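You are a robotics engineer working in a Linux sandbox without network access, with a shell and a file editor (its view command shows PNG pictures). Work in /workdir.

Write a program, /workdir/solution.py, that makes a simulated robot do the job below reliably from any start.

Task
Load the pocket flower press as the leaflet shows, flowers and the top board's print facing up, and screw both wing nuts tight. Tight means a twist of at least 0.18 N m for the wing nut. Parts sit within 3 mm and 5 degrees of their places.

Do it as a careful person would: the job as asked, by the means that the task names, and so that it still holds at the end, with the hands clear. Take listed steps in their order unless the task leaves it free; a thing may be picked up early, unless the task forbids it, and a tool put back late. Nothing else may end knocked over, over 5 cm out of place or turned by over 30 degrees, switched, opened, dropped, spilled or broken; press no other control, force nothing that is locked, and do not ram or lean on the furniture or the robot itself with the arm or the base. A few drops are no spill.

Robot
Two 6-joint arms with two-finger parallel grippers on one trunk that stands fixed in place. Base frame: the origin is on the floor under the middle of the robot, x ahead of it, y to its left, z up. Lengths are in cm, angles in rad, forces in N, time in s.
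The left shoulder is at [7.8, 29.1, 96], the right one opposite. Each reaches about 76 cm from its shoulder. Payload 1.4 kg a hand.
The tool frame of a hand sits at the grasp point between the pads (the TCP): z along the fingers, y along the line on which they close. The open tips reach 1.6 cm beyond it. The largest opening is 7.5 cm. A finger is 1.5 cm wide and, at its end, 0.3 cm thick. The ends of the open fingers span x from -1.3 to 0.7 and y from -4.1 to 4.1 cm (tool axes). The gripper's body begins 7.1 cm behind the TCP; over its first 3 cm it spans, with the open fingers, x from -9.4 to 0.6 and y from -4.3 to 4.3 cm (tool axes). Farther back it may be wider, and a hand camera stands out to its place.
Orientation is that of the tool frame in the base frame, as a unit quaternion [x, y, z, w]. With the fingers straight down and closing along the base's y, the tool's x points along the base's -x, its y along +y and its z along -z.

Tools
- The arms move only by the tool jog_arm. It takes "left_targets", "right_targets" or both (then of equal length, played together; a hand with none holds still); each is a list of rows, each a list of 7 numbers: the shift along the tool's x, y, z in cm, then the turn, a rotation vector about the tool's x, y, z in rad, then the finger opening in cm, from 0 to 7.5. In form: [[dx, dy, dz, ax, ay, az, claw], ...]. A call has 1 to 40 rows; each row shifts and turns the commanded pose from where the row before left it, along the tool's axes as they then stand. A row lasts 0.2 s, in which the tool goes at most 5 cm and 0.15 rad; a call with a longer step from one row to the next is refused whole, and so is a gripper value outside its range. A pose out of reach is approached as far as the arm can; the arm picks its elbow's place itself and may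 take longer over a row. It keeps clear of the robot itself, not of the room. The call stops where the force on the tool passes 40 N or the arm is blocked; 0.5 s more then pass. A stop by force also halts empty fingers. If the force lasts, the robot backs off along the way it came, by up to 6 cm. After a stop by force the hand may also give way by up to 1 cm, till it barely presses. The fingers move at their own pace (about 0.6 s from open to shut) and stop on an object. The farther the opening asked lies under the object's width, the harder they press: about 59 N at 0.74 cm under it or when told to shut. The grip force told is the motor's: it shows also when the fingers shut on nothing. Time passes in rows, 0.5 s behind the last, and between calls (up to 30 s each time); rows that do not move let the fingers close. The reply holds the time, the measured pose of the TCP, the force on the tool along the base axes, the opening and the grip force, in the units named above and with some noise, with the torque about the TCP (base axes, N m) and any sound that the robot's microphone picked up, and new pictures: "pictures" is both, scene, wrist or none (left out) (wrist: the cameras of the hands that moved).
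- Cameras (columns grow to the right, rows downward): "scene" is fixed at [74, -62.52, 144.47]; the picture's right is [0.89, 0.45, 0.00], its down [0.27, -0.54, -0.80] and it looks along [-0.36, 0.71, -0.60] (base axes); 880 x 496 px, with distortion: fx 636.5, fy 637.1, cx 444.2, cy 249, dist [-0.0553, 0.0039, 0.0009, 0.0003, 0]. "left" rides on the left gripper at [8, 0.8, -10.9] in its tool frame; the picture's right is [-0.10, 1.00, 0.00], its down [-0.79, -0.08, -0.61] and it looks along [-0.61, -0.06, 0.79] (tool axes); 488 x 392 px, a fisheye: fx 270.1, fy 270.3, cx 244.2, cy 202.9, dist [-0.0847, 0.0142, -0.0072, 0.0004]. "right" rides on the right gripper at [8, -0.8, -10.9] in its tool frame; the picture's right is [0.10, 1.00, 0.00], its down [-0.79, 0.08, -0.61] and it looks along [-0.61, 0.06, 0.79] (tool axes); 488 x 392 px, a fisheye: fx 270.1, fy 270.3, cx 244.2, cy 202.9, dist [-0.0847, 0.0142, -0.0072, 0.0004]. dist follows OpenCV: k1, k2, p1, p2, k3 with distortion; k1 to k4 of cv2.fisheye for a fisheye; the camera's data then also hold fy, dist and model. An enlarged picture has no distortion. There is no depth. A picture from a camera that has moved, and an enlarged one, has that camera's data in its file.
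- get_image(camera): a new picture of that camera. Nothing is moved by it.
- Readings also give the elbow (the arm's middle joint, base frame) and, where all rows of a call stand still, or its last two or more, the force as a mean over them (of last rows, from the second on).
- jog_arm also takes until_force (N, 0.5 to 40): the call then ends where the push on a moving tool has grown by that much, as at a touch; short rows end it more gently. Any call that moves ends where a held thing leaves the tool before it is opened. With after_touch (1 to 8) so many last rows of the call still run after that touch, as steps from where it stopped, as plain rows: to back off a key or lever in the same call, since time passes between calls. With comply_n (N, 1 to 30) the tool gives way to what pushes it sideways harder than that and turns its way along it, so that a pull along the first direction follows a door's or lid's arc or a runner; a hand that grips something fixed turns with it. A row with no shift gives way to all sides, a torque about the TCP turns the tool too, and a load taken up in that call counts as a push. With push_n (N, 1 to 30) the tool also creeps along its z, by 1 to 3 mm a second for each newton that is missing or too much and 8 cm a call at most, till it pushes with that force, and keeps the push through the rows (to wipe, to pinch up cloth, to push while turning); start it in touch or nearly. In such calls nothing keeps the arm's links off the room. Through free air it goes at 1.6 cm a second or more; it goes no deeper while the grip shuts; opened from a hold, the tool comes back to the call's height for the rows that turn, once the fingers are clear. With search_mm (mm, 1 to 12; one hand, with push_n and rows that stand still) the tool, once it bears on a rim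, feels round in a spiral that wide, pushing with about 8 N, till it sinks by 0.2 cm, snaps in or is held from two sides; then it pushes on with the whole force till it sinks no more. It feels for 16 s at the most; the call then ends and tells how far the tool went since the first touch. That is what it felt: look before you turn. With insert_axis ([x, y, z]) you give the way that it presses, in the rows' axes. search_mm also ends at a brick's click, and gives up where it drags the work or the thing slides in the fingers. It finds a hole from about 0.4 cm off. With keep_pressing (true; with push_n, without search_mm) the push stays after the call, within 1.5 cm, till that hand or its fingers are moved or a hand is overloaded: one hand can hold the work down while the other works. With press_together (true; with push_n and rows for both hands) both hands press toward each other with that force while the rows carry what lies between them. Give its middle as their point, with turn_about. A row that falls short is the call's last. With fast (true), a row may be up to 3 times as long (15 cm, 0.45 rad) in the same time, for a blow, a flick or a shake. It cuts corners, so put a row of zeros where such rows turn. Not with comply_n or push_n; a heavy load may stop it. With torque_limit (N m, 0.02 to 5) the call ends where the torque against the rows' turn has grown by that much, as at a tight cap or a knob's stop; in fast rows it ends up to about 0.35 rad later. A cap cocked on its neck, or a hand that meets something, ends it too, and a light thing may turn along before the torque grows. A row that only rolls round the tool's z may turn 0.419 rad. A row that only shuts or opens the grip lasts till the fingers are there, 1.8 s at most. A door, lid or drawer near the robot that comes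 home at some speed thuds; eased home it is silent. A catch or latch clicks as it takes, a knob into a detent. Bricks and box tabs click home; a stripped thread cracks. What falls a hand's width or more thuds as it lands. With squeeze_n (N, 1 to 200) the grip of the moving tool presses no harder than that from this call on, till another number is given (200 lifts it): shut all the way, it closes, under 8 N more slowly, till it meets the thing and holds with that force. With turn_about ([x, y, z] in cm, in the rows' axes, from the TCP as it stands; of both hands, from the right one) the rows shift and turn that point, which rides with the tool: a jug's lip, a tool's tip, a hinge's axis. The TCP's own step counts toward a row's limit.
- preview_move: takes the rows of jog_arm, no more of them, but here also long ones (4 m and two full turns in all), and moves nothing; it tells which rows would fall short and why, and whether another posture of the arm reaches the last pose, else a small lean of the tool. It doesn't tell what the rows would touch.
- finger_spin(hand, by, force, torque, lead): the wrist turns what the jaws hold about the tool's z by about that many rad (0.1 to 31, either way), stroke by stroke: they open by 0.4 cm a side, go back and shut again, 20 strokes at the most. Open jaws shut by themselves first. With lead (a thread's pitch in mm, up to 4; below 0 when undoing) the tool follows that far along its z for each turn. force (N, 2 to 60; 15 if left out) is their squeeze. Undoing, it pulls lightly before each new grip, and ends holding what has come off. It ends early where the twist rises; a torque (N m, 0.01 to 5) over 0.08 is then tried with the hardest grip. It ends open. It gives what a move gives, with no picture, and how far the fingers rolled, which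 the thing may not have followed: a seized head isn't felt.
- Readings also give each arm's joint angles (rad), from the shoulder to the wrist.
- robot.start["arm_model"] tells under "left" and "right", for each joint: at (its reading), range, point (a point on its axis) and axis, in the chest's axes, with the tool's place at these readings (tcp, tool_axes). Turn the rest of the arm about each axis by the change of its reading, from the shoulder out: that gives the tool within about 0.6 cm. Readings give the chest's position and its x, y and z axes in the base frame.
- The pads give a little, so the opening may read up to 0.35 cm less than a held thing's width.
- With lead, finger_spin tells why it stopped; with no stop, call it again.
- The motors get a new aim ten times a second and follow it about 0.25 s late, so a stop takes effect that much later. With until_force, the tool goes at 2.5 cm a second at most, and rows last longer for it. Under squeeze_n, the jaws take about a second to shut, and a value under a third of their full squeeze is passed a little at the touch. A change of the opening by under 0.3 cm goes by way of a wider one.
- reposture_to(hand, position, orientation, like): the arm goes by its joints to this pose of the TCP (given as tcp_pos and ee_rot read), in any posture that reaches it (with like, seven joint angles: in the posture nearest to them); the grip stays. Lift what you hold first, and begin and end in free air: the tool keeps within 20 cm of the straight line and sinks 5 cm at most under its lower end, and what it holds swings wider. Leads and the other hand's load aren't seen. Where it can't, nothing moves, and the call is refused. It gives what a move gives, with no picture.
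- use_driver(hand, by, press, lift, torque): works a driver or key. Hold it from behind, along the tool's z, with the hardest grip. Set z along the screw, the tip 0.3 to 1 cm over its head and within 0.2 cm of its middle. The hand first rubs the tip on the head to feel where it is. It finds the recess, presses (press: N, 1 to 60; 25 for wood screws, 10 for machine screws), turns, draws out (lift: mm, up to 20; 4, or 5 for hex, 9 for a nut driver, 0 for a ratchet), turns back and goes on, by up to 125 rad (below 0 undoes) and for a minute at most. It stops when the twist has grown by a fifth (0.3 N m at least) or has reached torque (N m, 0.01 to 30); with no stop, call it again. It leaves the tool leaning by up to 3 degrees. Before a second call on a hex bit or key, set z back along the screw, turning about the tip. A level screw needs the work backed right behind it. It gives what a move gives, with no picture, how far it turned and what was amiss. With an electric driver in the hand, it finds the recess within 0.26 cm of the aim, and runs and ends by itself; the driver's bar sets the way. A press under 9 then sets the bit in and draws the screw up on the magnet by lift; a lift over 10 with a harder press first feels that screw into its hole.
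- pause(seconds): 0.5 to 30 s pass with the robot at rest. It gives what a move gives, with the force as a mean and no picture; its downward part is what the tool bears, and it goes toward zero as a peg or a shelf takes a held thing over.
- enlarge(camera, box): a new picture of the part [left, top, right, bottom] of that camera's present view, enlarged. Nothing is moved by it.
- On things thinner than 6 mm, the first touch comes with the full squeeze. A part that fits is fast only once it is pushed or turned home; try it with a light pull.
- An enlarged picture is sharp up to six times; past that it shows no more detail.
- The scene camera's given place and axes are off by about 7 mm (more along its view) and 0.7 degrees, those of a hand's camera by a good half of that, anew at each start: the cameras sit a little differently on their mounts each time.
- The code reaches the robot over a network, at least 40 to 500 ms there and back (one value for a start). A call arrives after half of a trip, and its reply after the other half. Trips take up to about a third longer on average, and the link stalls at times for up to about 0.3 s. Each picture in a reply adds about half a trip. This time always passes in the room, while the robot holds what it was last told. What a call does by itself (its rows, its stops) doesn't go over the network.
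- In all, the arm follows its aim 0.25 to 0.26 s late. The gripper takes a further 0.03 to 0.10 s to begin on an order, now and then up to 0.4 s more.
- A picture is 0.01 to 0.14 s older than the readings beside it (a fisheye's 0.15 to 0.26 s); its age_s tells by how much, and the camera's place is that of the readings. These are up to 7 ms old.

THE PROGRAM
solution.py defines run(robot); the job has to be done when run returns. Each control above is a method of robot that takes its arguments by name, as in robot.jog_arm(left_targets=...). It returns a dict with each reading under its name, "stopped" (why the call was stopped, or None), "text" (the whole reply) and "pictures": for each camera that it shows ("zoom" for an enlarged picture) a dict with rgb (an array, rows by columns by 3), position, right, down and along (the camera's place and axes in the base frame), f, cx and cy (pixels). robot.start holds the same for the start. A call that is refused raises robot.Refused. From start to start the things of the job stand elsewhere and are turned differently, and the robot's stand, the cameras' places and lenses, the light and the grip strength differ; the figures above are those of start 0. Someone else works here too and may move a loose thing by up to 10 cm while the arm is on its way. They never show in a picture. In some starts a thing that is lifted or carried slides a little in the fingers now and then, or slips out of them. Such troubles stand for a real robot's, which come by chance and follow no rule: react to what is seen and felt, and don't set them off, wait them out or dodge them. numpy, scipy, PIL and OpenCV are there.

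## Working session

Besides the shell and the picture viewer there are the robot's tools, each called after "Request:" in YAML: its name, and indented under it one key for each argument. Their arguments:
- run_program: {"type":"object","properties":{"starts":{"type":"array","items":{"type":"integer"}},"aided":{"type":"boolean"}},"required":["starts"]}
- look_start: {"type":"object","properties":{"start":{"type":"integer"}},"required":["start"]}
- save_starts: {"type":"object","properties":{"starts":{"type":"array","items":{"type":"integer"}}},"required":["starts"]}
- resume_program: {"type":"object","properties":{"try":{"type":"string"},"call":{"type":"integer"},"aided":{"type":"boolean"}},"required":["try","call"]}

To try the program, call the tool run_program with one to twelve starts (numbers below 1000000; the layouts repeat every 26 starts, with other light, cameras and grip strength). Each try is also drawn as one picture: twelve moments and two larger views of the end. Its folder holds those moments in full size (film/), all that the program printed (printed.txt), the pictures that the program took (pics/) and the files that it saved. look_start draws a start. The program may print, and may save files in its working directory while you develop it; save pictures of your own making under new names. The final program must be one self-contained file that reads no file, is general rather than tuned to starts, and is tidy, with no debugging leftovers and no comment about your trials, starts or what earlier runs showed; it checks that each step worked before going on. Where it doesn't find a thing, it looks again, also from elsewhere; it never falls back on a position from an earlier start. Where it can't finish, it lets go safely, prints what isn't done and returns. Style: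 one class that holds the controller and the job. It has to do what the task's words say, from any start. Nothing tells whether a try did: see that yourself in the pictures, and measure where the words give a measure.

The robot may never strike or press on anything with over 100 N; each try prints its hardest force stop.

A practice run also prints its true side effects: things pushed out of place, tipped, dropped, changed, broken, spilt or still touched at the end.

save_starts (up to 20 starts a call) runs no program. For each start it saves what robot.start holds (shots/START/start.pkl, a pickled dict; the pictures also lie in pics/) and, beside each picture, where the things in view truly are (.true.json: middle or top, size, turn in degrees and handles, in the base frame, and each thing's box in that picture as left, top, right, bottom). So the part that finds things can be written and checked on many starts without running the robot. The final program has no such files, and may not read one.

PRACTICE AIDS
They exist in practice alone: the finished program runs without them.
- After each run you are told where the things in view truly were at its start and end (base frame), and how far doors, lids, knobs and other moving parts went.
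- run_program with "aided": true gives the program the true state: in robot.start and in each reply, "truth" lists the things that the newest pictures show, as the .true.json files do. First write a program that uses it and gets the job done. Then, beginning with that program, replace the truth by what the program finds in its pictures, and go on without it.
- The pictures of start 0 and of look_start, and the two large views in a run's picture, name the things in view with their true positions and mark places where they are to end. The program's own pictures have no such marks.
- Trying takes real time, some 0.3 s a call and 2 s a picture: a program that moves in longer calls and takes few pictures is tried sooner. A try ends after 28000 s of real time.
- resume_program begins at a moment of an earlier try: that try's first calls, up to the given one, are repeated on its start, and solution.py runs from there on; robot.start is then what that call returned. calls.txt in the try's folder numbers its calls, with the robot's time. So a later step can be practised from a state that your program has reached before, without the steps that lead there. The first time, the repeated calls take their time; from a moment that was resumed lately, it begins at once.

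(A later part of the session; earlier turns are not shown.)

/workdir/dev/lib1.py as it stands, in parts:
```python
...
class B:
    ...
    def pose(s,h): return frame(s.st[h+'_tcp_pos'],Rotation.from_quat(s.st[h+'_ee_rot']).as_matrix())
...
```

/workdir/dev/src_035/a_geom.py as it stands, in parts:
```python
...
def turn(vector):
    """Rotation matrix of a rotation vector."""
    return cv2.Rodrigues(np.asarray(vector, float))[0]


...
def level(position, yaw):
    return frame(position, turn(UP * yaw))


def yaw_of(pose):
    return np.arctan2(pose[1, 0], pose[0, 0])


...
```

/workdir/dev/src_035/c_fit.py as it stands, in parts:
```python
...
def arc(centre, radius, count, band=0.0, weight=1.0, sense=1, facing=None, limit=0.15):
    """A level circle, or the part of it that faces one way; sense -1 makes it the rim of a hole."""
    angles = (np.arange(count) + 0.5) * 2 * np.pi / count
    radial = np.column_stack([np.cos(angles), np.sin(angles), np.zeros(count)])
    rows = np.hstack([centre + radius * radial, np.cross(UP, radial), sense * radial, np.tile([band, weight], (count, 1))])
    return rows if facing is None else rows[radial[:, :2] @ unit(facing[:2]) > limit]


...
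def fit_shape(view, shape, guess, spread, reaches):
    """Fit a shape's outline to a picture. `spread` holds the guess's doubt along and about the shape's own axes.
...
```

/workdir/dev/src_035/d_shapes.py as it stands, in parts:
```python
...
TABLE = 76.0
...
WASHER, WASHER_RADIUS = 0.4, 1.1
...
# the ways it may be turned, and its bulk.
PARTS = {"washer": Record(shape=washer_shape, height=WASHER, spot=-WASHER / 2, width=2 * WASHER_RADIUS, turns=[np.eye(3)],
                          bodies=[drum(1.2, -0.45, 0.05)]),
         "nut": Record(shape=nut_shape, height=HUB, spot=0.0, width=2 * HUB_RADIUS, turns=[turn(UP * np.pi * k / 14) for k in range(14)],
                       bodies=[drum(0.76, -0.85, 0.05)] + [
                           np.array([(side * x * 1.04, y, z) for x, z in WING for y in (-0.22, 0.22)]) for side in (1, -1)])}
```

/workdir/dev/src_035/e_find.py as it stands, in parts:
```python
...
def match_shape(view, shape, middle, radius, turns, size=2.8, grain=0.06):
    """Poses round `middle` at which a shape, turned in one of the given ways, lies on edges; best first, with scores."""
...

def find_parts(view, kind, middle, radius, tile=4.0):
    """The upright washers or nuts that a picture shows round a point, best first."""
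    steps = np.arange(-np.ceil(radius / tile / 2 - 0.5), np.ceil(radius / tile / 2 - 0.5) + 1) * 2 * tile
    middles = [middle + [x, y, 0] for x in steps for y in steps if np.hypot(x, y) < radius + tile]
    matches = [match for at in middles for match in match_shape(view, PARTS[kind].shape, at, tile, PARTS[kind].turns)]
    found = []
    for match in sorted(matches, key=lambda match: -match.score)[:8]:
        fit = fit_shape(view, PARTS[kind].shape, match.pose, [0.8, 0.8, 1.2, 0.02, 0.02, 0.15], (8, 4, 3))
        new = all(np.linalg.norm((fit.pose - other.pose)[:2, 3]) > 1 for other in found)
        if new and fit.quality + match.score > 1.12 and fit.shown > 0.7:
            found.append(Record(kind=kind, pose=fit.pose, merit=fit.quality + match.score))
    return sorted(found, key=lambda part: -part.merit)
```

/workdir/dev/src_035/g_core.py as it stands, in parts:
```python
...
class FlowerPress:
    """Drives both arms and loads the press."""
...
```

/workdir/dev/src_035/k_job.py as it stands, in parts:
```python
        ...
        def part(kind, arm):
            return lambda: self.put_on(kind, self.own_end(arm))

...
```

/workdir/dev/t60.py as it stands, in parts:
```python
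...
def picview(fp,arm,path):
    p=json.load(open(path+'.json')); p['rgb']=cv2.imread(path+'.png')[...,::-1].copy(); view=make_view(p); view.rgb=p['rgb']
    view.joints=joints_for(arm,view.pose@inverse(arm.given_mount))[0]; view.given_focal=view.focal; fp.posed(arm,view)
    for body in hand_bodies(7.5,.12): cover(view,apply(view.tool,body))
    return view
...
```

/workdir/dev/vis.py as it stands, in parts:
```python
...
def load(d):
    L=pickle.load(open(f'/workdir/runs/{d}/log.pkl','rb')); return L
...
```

View /workdir/dev/a.png

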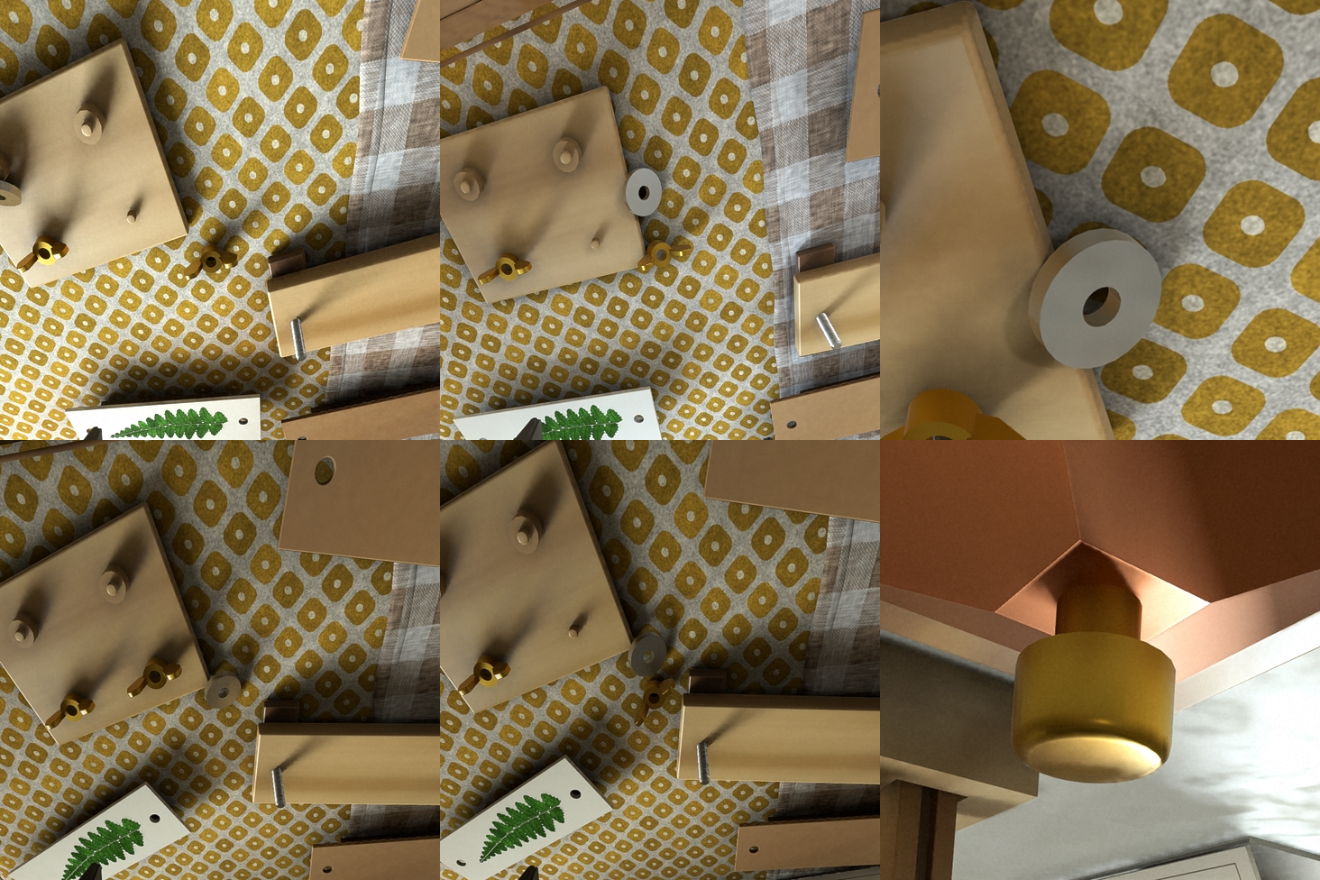

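```bash
cd /workdir/dev; cat > t64.py <<'EOF'
from t60 import *
TILTS=[np.eye(3)]+[turn(0.5*np.array([np.cos(a),np.sin(a),0])) for a in np.arange(8)*np.pi/4]
for k,n,at in ((1003,219,(51,-3.8)),(1001,174,(47.4,-11.1)),(1001,147,(45.1,-13.4)),(1014,166,(46.8,-1.6)),(1014,239,(47.5,0.2))):
    L=load('035_start%d'%k); fp=FlowerPress.__new__(FlowerPress); vars(fp).update(L['points']['d1'][1]); arm=fp.right
    v=picview(fp,arm,f'../runs/035_start{k}/pics/{n}_zoom'); print(k,n)
    for kind,turns in (('washer',TILTS),('nut',PARTS['nut'].turns)):
        t=time.time(); ms=match_shape(v,PARTS[kind].shape,np.r_[at,77.0],11,turns)
        out=[]
        for j,m in enumerate(ms[:20]):
            f=fit_shape(v,PARTS[kind].shape,m.pose,[.8,.8,1.2,.15,.15,.15],(8,4,3))
            out.append((f.quality+m.score,'#%d s%.2f q%.2f %s t%d'%(j,m.score,f.quality,f.pose[:3,3].round(1),np.degrees(np.arccos(f.pose[2,2])))))
        print('  ',kind,len(ms),' | '.join(x[1] for x in sorted(out)[::-1][:4]),'%.1fs'%(time.time()-t))
EOF
python t64.py
```

```text
1003 219
   washer 101 #0 s0.52 q0.71 [58.2  2.2 76. ] t27 | #5 s0.51 q0.64 [52.7  1.9 76.8] t32 | #1 s0.52 q0.63 [56.5 -6.6 76.2] t27 | #4 s0.51 q0.63 [54.9 -1.3 75.9] t29 1.0s
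   nut 99 #19 s0.45 q0.93 [ 56.3 -12.4  77. ] t0 | #0 s0.49 q0.87 [51.  -3.9 76.4] t0 | #6 s0.46 q0.63 [62.  -4.7 76.2] t7 | #10 s0.46 q0.59 [ 60.2 -10.   75.9] t10 1.7s
1001 174
   washer 104 #0 s0.81 q0.86 [ 44.8 -13.5  76.8] t28 | #2 s0.54 q0.68 [58.2 -3.5 76.4] t19 | #12 s0.51 q0.68 [54.8 -1.4 76. ] t31 | #4 s0.52 q0.65 [56.  -4.  77.4] t20 1.0s
   nut 108 #0 s0.53 q0.95 [ 52.4 -18.9  76.9] t1 | #4 s0.43 q0.62 [ 58.5 -15.2  76.2] t9 | #5 s0.43 q0.61 [ 58.4 -16.8  76.4] t7 | #7 s0.43 q0.59 [ 53.9 -11.7  75.7] t23 1.8s
1001 147
   washer 99 #0 s0.79 q0.86 [ 44.8 -13.6  76.6] t29 | #11 s0.51 q0.71 [ 54.8 -11.9  76.1] t28 | #18 s0.50 q0.69 [ 56.4 -15.3  76.5] t27 | #13 s0.51 q0.67 [ 53.1 -12.   76.2] t29 1.0s
   nut 98 #0 s0.60 q0.91 [ 48.6 -14.8  76.9] t1 | #1 s0.58 q0.93 [ 52.5 -19.   76.8] t1 | #18 s0.42 q0.62 [54.  -7.2 77.2] t16 | #7 s0.43 q0.60 [49.  -8.6 80.4] t17 1.8s
1014 166
   washer 96 #0 s0.66 q0.87 [46.1 -1.6 76.8] t27 | #1 s0.54 q0.66 [49.3  2.5 78.4] t33 | #9 s0.50 q0.69 [51.2  7.3 77.6] t33 | #15 s0.49 q0.67 [52.4 -0.  76. ] t30 1.1s
   nut 90 #0 s0.64 q0.94 [47.9 -5.3 77.2] t0 | #1 s0.52 q0.93 [53.  -8.  76.9] t0 | #3 s0.49 q0.63 [55.2  5.1 77. ] t8 | #7 s0.48 q0.61 [52.8  2.7 77.2] t8 1.8s
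1014 239
   washer 96 #0 s0.56 q0.85 [45.9 -1.5 76.9] t27 | #6 s0.51 q0.67 [51.1  7.4 77.7] t33 | #13 s0.49 q0.68 [51.   9.7 77.4] t33 | #1 s0.53 q0.62 [49.4  3.1 77.6] t21 1.0s
   nut 90 #1 s0.48 q0.94 [52.8 -7.9 77.1] t1 | #0 s0.53 q0.88 [47.6  0.5 76.4] t1 | #4 s0.47 q0.62 [56.4 10.2 77.2] t7 | #8 s0.46 q0.62 [58.   6.8 77.5] t4 1.8s
```

```bash
cd /workdir; cat > dev/sub.py <<'EOF'
def sub(p,*pairs):
    p='/workdir/'+p; s=open(p).read()
    for a,b in zip(pairs[::2],pairs[1::2]):
        assert s.count(a)==1,(p,a,s.count(a))
        s=s.replace(a,b)
    open(p,'w').write(s)
def swap(p,first,after,new):
    p='/workdir/'+p; s=open(p).read(); a=s.index(first); b=s.index(after,a+1) if after else len(s)
    open(p,'w').write(s[:a]+new+s[b:])
EOF
cd dev; python - <<'EOF'
from sub import *
swap('src/e_find.py','def find_parts(',None,'''def find_parts(view, kind, middle, radius, tile=4.0):
    """The washers or nuts that a picture shows round a point, best first."""
    steps = np.arange(-np.ceil(radius / tile / 2 - 0.5), np.ceil(radius / tile / 2 - 0.5) + 1) * 2 * tile
    middles = [middle + [x, y, 0] for x in steps for y in steps if np.hypot(x, y) < radius + tile]
    matches = [match for at in middles for match in match_shape(view, PARTS[kind].shape, at, tile, PARTS[kind].turns)]
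    found = []
    for match in sorted(matches, key=lambda match: -match.score)[:24]:
        fit = fit_shape(view, PARTS[kind].shape, match.pose, [0.8, 0.8, 1.2, 0.12, 0.12, 0.15], (8, 4, 3))
        new = all(np.linalg.norm((fit.pose - other.pose)[:2, 3]) > 1 for other in found)
        if new and fit.quality > 0.75 and fit.shown > 0.7 and TABLE - 0.6 < fit.pose[2, 3] < TABLE + 8:
            pose = level(fit.pose[:3, 3], yaw_of(fit.pose)) if fit.pose[2, 2] > 0.985 else fit.pose
            found.append(Record(kind=kind, pose=pose, merit=fit.quality + match.score + pose[2, 2]))
    return sorted(found, key=lambda part: -part.merit)
''')
sub('src/d_shapes.py','''width=2 * WASHER_RADIUS, turns=[np.eye(3)],
                          bodies=''','''width=2 * WASHER_RADIUS,
                          turns=[np.eye(3)] + [turn(axis) for axis in arc(np.zeros(3), 0.5, 8)[:, :3]], bodies=''')
EOF
cat > t65.py <<'EOF'
from t60 import *
# part search on the saved pictures of earlier tries
import re
for run in sorted(r for r in os.listdir('../runs') if r[:3] in sys.argv[1:]):
    L=load(run); txt=open(f'../runs/{run}/log.txt').read(); ns=[int(m) for m in re.findall(r'^(\d+) search_parts',txt,re.M)]
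    if not ns or 's7' not in L['points']: continue
    fp=FlowerPress.__new__(FlowerPress); vars(fp).update(L['points']['s7'][1]); arm=fp.right; n=ns[0]
    r=[r for r in L['log'] if r['n']==n][0]; pics=sorted(glob.glob(f'../runs/{run}/pics/*_zoom.json'))
    k=sum(1 for x in L['log'] if x['n']<=n and x['call'][0]=='enlarge')
    v=picview(fp,arm,pics[k-1][:-5]); t=time.time(); fits=[]; out=[]
    import t60; ff=t60.fit_shape
    def spy(*a): x=ff(*a); fits.append(x.quality); return x
    t60.fit_shape=spy
    for kind in PARTS:
        fits.clear(); f=find_parts(v,kind,np.r_[fp.parts_near[:2],77.6],11.0)
        out.append('%s %d q%s tilt %s z%s'%(kind,len(f),np.sort(fits)[::-1][:5],[int(p.pose[2,2]<.99) for p in f],np.array([p.pose[2,3] for p in f])))
    t60.fit_shape=ff
    print(run[:3],run[9:],' | '.join(out),'%.1fs'%(time.time()-t))
EOF
python t65.py 033 034 035
```

```text
033 26 washer 2 q[0.88 0.88 0.66 0.65 0.63] tilt [0, 0] z[77.9  77.79] | nut 2 q[0.94 0.91 0.65 0.61 0.59] tilt [0, 0] z[77.02 76.87] 3.9s
033 27 washer 1 q[0.87 0.7  0.69 0.67 0.64] tilt [0] z[77.78] | nut 2 q[0.89 0.84 0.84 0.61 0.61] tilt [0, 0] z[76.66 76.66] 3.7s
033 28 washer 2 q[0.91 0.9  0.67 0.63 0.6 ] tilt [0, 0] z[77.75 77.75] | nut 2 q[0.89 0.87 0.69 0.64 0.59] tilt [0, 0] z[76.85 76.93] 3.6s
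033 30 washer 2 q[0.92 0.91 0.65 0.62 0.61] tilt [0, 0] z[77.75 77.89] | nut 2 q[0.92 0.92 0.6  0.59 0.59] tilt [0, 0] z[77.05 77.07] 3.7s
033 32 washer 0 q[0.63 0.6  0.59 0.59 0.58] tilt [] z[] | nut 0 q[0.59 0.57 0.56 0.56 0.55] tilt [] z[] 3.6s
033 33 washer 2 q[0.93 0.92 0.61 0.58 0.56] tilt [0, 0] z[78.03 78.01] | nut 2 q[0.89 0.88 0.69 0.67 0.65] tilt [0, 0] z[76.98 76.91] 3.6s
033 34 washer 2 q[0.9  0.89 0.65 0.6  0.58] tilt [0, 0] z[77.8  77.77] | nut 2 q[0.89 0.87 0.69 0.58 0.56] tilt [0, 0] z[76.85 76.72] 3.7s
033 36 washer 2 q[0.87 0.85 0.68 0.67 0.59] tilt [0, 0] z[77.91 78.06] | nut 2 q[0.86 0.86 0.84 0.63 0.61] tilt [0, 0] z[76.29 76.3 ] 3.7s
033 43 washer 2 q[0.9  0.87 0.64 0.62 0.59] tilt [0, 0] z[78.01 78.  ] | nut 2 q[0.93 0.89 0.6  0.58 0.58] tilt [0, 0] z[76.77 76.76] 3.7s
033 49 washer 2 q[0.93 0.89 0.67 0.65 0.61] tilt [0, 0] z[77.87 77.88] | nut 2 q[0.94 0.93 0.6  0.6  0.59] tilt [0, 0] z[77.16 76.88] 3.6s
033 51 washer 2 q[0.93 0.9  0.63 0.61 0.6 ] tilt [0, 0] z[77.97 77.96] | nut 2 q[0.92 0.92 0.88 0.59 0.59] tilt [0, 0] z[77.09 77.2 ] 3.7s
034 54 washer 2 q[0.86 0.86 0.65 0.64 0.6 ] tilt [0, 0] z[77.88 77.77] | nut 2 q[0.86 0.84 0.59 0.57 0.56] tilt [0, 0] z[76.53 76.42] 3.8s
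034 55 washer 1 q[0.85 0.62 0.62 0.61 0.61] tilt [0] z[78.15] | nut 2 q[0.94 0.91 0.63 0.58 0.58] tilt [0, 0] z[77.18 77.21] 3.7s
034 57 washer 2 q[0.88 0.88 0.86 0.64 0.62] tilt [0, 0] z[77.56 77.85] | nut 2 q[0.92 0.91 0.64 0.63 0.59] tilt [0, 0] z[76.79 76.72] 3.8s
034 59 washer 2 q[0.88 0.86 0.59 0.55 0.51] tilt [0, 0] z[78.08 78.1 ] | nut 2 q[0.85 0.83 0.64 0.58 0.57] tilt [0, 0] z[76.61 76.68] 3.8s
034 61 washer 2 q[0.91 0.86 0.67 0.62 0.61] tilt [0, 0] z[78.05 78.09] | nut 2 q[0.92 0.88 0.61 0.61 0.59] tilt [0, 0] z[77.06 77.14] 3.8s
034 63 washer 1 q[0.91 0.68 0.62 0.61 0.6 ] tilt [0] z[78.1] | nut 1 q[0.94 0.57 0.54 0.53 0.53] tilt [0] z[77.02] 3.9s
034 64 washer 2 q[0.91 0.91 0.86 0.61 0.6 ] tilt [0, 0] z[77.95 77.98] | nut 2 q[0.9  0.9  0.89 0.89 0.6 ] tilt [0, 0] z[77.04 77.09] 3.8s
034 65 washer 2 q[0.94 0.87 0.6  0.6  0.6 ] tilt [0, 0] z[77.81 77.63] | nut 2 q[0.92 0.92 0.62 0.57 0.55] tilt [0, 0] z[76.97 77.03] 3.7s
034 66 washer 2 q[0.92 0.91 0.61 0.6  0.59] tilt [0, 1] z[77.75 77.96] | nut 2 q[0.93 0.93 0.93 0.62 0.62] tilt [0, 0] z[76.98 77.17] 4.0s
034 68 washer 2 q[0.92 0.87 0.62 0.61 0.61] tilt [0, 0] z[77.71 77.96] | nut 2 q[0.92 0.91 0.59 0.59 0.58] tilt [0, 0] z[77.14 77.11] 3.9s
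034 71 washer 2 q[0.92 0.92 0.89 0.63 0.59] tilt [0, 0] z[77.99 78.05] | nut 2 q[0.93 0.91 0.65 0.58 0.58] tilt [0, 0] z[77.14 77.31] 3.9s
034 77 washer 2 q[0.89 0.88 0.6  0.6  0.6 ] tilt [0, 0] z[77.93 77.98] | nut 2 q[0.91 0.9  0.61 0.59 0.59] tilt [0, 0] z[76.81 77.02] 4.0s
035 100 washer 2 q[0.9  0.9  0.85 0.65 0.63] tilt [0, 0] z[77.74 77.93] | nut 2 q[0.89 0.87 0.61 0.6  0.59] tilt [0, 0] z[76.83 76.88] 3.8s
035 102 washer 2 q[0.88 0.87 0.65 0.63 0.63] tilt [0, 0] z[77.74 77.92] | nut 2 q[0.91 0.91 0.6  0.58 0.57] tilt [0, 0] z[76.99 76.96] 4.1s
035 85 washer 2 q[0.93 0.91 0.61 0.58 0.56] tilt [0, 0] z[78.01 78.02] | nut 2 q[0.89 0.89 0.61 0.61 0.6 ] tilt [0, 0] z[77.02 76.96] 3.9s
035 93 washer 2 q[0.91 0.89 0.63 0.63 0.61] tilt [0, 0] z[77.86 77.85] | nut 2 q[0.9  0.88 0.69 0.61 0.6 ] tilt [0, 0] z[76.94 76.95] 3.8s
035 96 washer 2 q[0.92 0.89 0.89 0.62 0.62] tilt [0, 0] z[77.96 77.98] | nut 2 q[0.85 0.85 0.85 0.65 0.61] tilt [0, 0] z[77.19 77.15] 3.7s
035 98 washer 2 q[0.94 0.92 0.74 0.65 0.63] tilt [0, 0] z[77.89 77.62] | nut 2 q[0.94 0.94 0.63 0.6  0.59] tilt [0, 0] z[77.14 77.32] 3.6s
035 99 washer 2 q[0.92 0.88 0.63 0.62 0.62] tilt [0, 0] z[78.03 78.  ] | nut 2 q[0.91 0.9  0.62 0.61 0.61] tilt [0, 0] z[77.18 77.24] 3.7s
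```

```bash
cd /workdir && wc -l src/*.py && cat src/e_find.py
```

```text
   129 src/a_geom.py
    53 src/b_cam.py
   174 src/c_fit.py
   135 src/d_shapes.py
   155 src/e_find.py
   446 src/g_core.py
   277 src/h_cards.py
   224 src/i_parts.py
   211 src/j_screw.py
    66 src/k_job.py
     4 src/z_run.py
  1874 total


def top_down(view, pose, xs, ys):
    """The picture as it falls on the xy plane of `pose` (rows along y), and where it is valid."""
    points = apply(pose, np.dstack([*np.meshgrid(xs, ys), np.zeros((len(ys), len(xs)))]))
    pixels = project(view, points)
    valid = np.all((pixels > 1) & (pixels < view.size - 2), -1) & ((points - view.pose[:3, 3]) @ view.pose[:3, 2] > 1)
    if view.hidden is not None:
        valid &= sample(view.hidden, pixels) < 0.05
    return tones(np.log(sample(view.image, pixels))), valid


def find_plates(view, middle, radius, length, width, grain=0.2, slack=0.2, count=10):
    """Level poses of plain-bordered rectangles round `middle`, best first, each with its score."""
    axis = np.arange(-radius, radius + grain / 2, grain)
    image, valid = top_down(view, frame(middle), axis, axis)
    valid = cv2.erode(valid.astype(np.float32), np.ones((5, 5)))
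    image = cv2.GaussianBlur(image, (0, 0), 0.7)
    gy, gx = np.gradient(image, axis=(0, 1))
    xx, xy, yy = ((a * b).sum(2) for a, b in ((gx, gx), (gx, gy), (gy, gy)))
    usual = cv2.GaussianBlur(np.sqrt(xx + yy) * valid, (0, 0), 4 / grain) / (cv2.GaussianBlur(valid, (0, 0), 4 / grain) + 1e-6)
    floor = (0.5 * usual) ** 2 + 1e-5
    layers = np.dstack([xx, xy, yy, floor])
    size, cells = len(axis), lambda cm: max(1, int(round(cm / grain)))
    best, best_yaw = np.zeros((size, size), np.float32), np.zeros((size, size), np.float32)

    def pair(edge, busy, span, gap):
        """Scores of two parallel edges that run along the rows, `gap` apart, with plain bands inside them."""
        edge, calm = (cv2.blur(a, (cells(span) | 1, 1)) for a in (edge, 1 - busy))
        calm = cv2.blur(calm, (1, cells(0.4) | 1))
        sides = [cv2.dilate(edge * np.roll(calm, s * cells(0.7), 0), np.ones((2 * cells(slack + 0.01 * gap) + 1, 1))) for s in (1, -1)]
        return np.roll(sides[0], -cells(gap / 2), 0), np.roll(sides[1], cells(gap / 2), 0)

    for yaw in np.radians(np.arange(-90, 90, 3)):
        spin = cv2.getRotationMatrix2D(((size - 1) / 2, (size - 1) / 2), np.degrees(yaw), 1.0)
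        xx, xy, yy, floor = cv2.split(cv2.warpAffine(layers, spin, (size, size)))
        shown = cv2.warpAffine(valid, spin, (size, size))
        c, s = np.float32(np.cos(yaw)), np.float32(np.sin(yaw))
        along = c * c * xx + 2 * c * s * xy + s * s * yy
        across, floor = xx + yy - along, floor + 1e-9
        busy = (xx + yy) / (xx + yy + floor) * shown + 0.4 * (1 - shown)
        blind = 0.3 * (1 - shown)
        sides = pair(across / (across + 3 * along + floor) * shown + blind, busy, length - 1.5, width)
        ends = pair((along / (along + 3 * across + floor) * shown + blind).T.copy(), busy.T.copy(), width - 1.2, length)
        score = np.maximum(sides[0] * sides[1], 0) ** 0.3 * np.maximum(ends[0] * ends[1], 0).T ** 0.2
        score = cv2.warpAffine(score, spin, (size, size), flags=cv2.WARP_INVERSE_MAP | cv2.INTER_LINEAR)
        score = cv2.blur(score, (2 * cells(slack) + 1,) * 2)
        best_yaw[score > best] = yaw
        best = np.maximum(best, score)
    x, y = np.meshgrid(axis, axis)
    best[np.hypot(x, y) > radius - length / 2] = 0
    found = []
    while len(found) < count and best.max() > 0:
        at = np.unravel_index(best.argmax(), best.shape)
        yaw = best_yaw[at]
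        found.append(Record(pose=level(middle + np.array([x[at], y[at], 0]), yaw), score=float(best[at])))
        dx, dy = x - x[at], y - y[at]
        best[(np.abs(dx * np.cos(yaw) + dy * np.sin(yaw)) < length / 2) & (np.abs(dy * np.cos(yaw) - dx * np.sin(yaw)) < width * 0.75)] = 0
    return found


def print_shares(view, pose):
    """How much of a plate's face is greener or yellower than its own border, and how dark the board's leaves show."""
    xs, ys = np.arange(-5.4, 5.5, 0.1), np.arange(-2.3, 2.31, 0.1)
    patch, valid = top_down(view, pose, xs, ys)
    rim = np.abs(ys) > 2.05
    valid = valid[~rim] & valid[rim].all(0)
    if valid.mean() < 0.3:
        return None
    border = ndimage.median_filter(np.median(patch[rim], 0), (11, 1), mode="nearest")
    light, red, yellow = (patch[~rim] - border)[valid].T
    x, y = (np.abs(a[valid]) for a in np.meshgrid(xs, ys[~rim]))
    leaf, bare = (np.any([np.hypot(x - a, y - b) < 0.25 for a, b in spots], 0) for spots in (LEAF_SPOTS, BARE_SPOTS))
    leaves = np.percentile(light[bare], 40) - np.percentile(light[leaf], 60) if leaf.any() and bare.any() else 0.0
    return Record(green=np.mean((red < -0.2) & (light < -0.1)), yellow=np.mean((yellow > 0.7) & (red > 0)), leaves=leaves,
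                  plain=np.mean((np.abs(red) < 0.15) & (np.abs(yellow) < 0.2)), border=np.median(border, 0))


def plate_shape(kind):
    return press_shape if kind == "press" else (lambda eye: card_shape(eye, THICKNESS[kind]))


def face_kind(view, pose):
    """Which print a plate's face bears; "plain" for bare wood or card."""
    face = print_shares(view, pose)
    if face is None:
        return None
    if face.green > 0.22:
        return "fern"
    if face.yellow > 0.05 and face.border[2] < 0.25:
        return "daisy"
    if face.border[2] > 0.12:
        return "board" if face.leaves > 0.2 else "plain" if face.plain > 0.88 else None
    return None


def marks_seen(fit):
    """The share of a fit's holes or bolts that lies on edges."""
    marks = fit.outline[:, 10] > 1 if fit.quality else np.zeros(0, bool)
    return fit.near[marks].mean() if marks.any() else 0.0


def identify(view, guess, spread):
    """Name and place the plate that lies about at `guess`, or return None."""
    fits = {kind: fit_shape(view, plate_shape(kind), guess, spread, (10, 4, 3)) for kind in ("press", "vent", "board")}
    best = max(fits, key=lambda kind: fits[kind].quality + 0.3 * marks_seen(fits[kind]))
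    face = face_kind(view, fits[best].pose)
    kind = ("press" if best == "press" else "vent") if face == "plain" else face
    fit = fits.get(kind, fits["vent"])
    if kind is None or marks_seen(fit) < 0.6 or fit.quality < (0.55 if kind == "vent" else 0.42):
        return None
    return Record(kind=kind, pose=fit.pose, merit=(fit.quality + marks_seen(fit)) * min(1.0, 0.5 + fit.shown))


def match_shape(view, shape, middle, radius, turns, size=2.8, grain=0.06):
    """Poses round `middle` at which a shape, turned in one of the given ways, lies on edges; best first, with scores."""
    span = int(size / grain)
    axis = np.arange(-int(radius / grain) - span, int(radius / grain) + span + 1) * grain
    image, valid = top_down(view, frame(middle), axis, axis)
    gy, gx = np.gradient(cv2.GaussianBlur(image, (0, 0), 1.0), axis=(0, 1))
    xx, xy, yy = ((a * b).sum(2) for a, b in ((gx, gx), (gx, gy), (gy, gy)))
    scale = cv2.erode(valid.astype(np.float32), np.ones((5, 5))) / (xx + yy + 0.025 ** 2)
    fields = [cv2.GaussianBlur(field * scale, (0, 0), 0.7) for field in (xx - yy, 2 * xy)]
    eye, scores = view.pose[:3, 3] - middle, []
    for rotation in turns:
        outline = moved(shape(eye @ rotation), frame(rotation=rotation))
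        spots, ahead = ((eye + (points - eye) * eye[2] / (eye[2] - points[:, 2:]))[:, :2]
                        for points in (outline[:, :3], outline[:, :3] + 0.01 * outline[:, 3:6]))
        angle = 2 * np.arctan2(*(ahead - spots).T[::-1])
        cells = np.clip(np.round(spots / grain).astype(int) + span, 0, 2 * span)
        score = 0.0
        for field, wanted in zip(fields, (-np.cos(angle), -np.sin(angle))):
            kernel = np.zeros((2 * span + 1,) * 2, np.float32)
            np.add.at(kernel, (cells[:, 1], cells[:, 0]), wanted * outline[:, 10] / outline[:, 10].sum())
            score = score + cv2.filter2D(field, -1, kernel)
        scores.append(score[span:-span, span:-span])
    best, which = np.max(scores, 0), np.argmax(scores, 0)
    rows, columns = np.nonzero((best == cv2.dilate(best, np.ones((21, 21)))) & (best > 0.3))
    return [Record(pose=frame(middle + [axis[span + column], axis[span + row], 0], turns[which[row, column]]), score=best[row, column])
            for row, column in sorted(zip(rows, columns), key=lambda at: -best[at])]


def find_parts(view, kind, middle, radius, tile=4.0):
    """The washers or nuts that a picture shows round a point, best first."""
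    steps = np.arange(-np.ceil(radius / tile / 2 - 0.5), np.ceil(radius / tile / 2 - 0.5) + 1) * 2 * tile
    middles = [middle + [x, y, 0] for x in steps for y in steps if np.hypot(x, y) < radius + tile]
    matches = [match for at in middles for match in match_shape(view, PARTS[kind].shape, at, tile, PARTS[kind].turns)]
    found = []
    for match in sorted(matches, key=lambda match: -match.score)[:24]:
        fit = fit_shape(view, PARTS[kind].shape, match.pose, [0.8, 0.8, 1.2, 0.12, 0.12, 0.15], (8, 4, 3))
        new = all(np.linalg.norm((fit.pose - other.pose)[:2, 3]) > 1 for other in found)
        if new and fit.quality > 0.75 and fit.shown > 0.7 and TABLE - 0.6 < fit.pose[2, 3] < TABLE + 8:
            pose = level(fit.pose[:3, 3], yaw_of(fit.pose)) if fit.pose[2, 2] > 0.985 else fit.pose
            found.append(Record(kind=kind, pose=pose, merit=fit.quality + match.score + pose[2, 2]))
    return sorted(found, key=lambda part: -part.merit)
```

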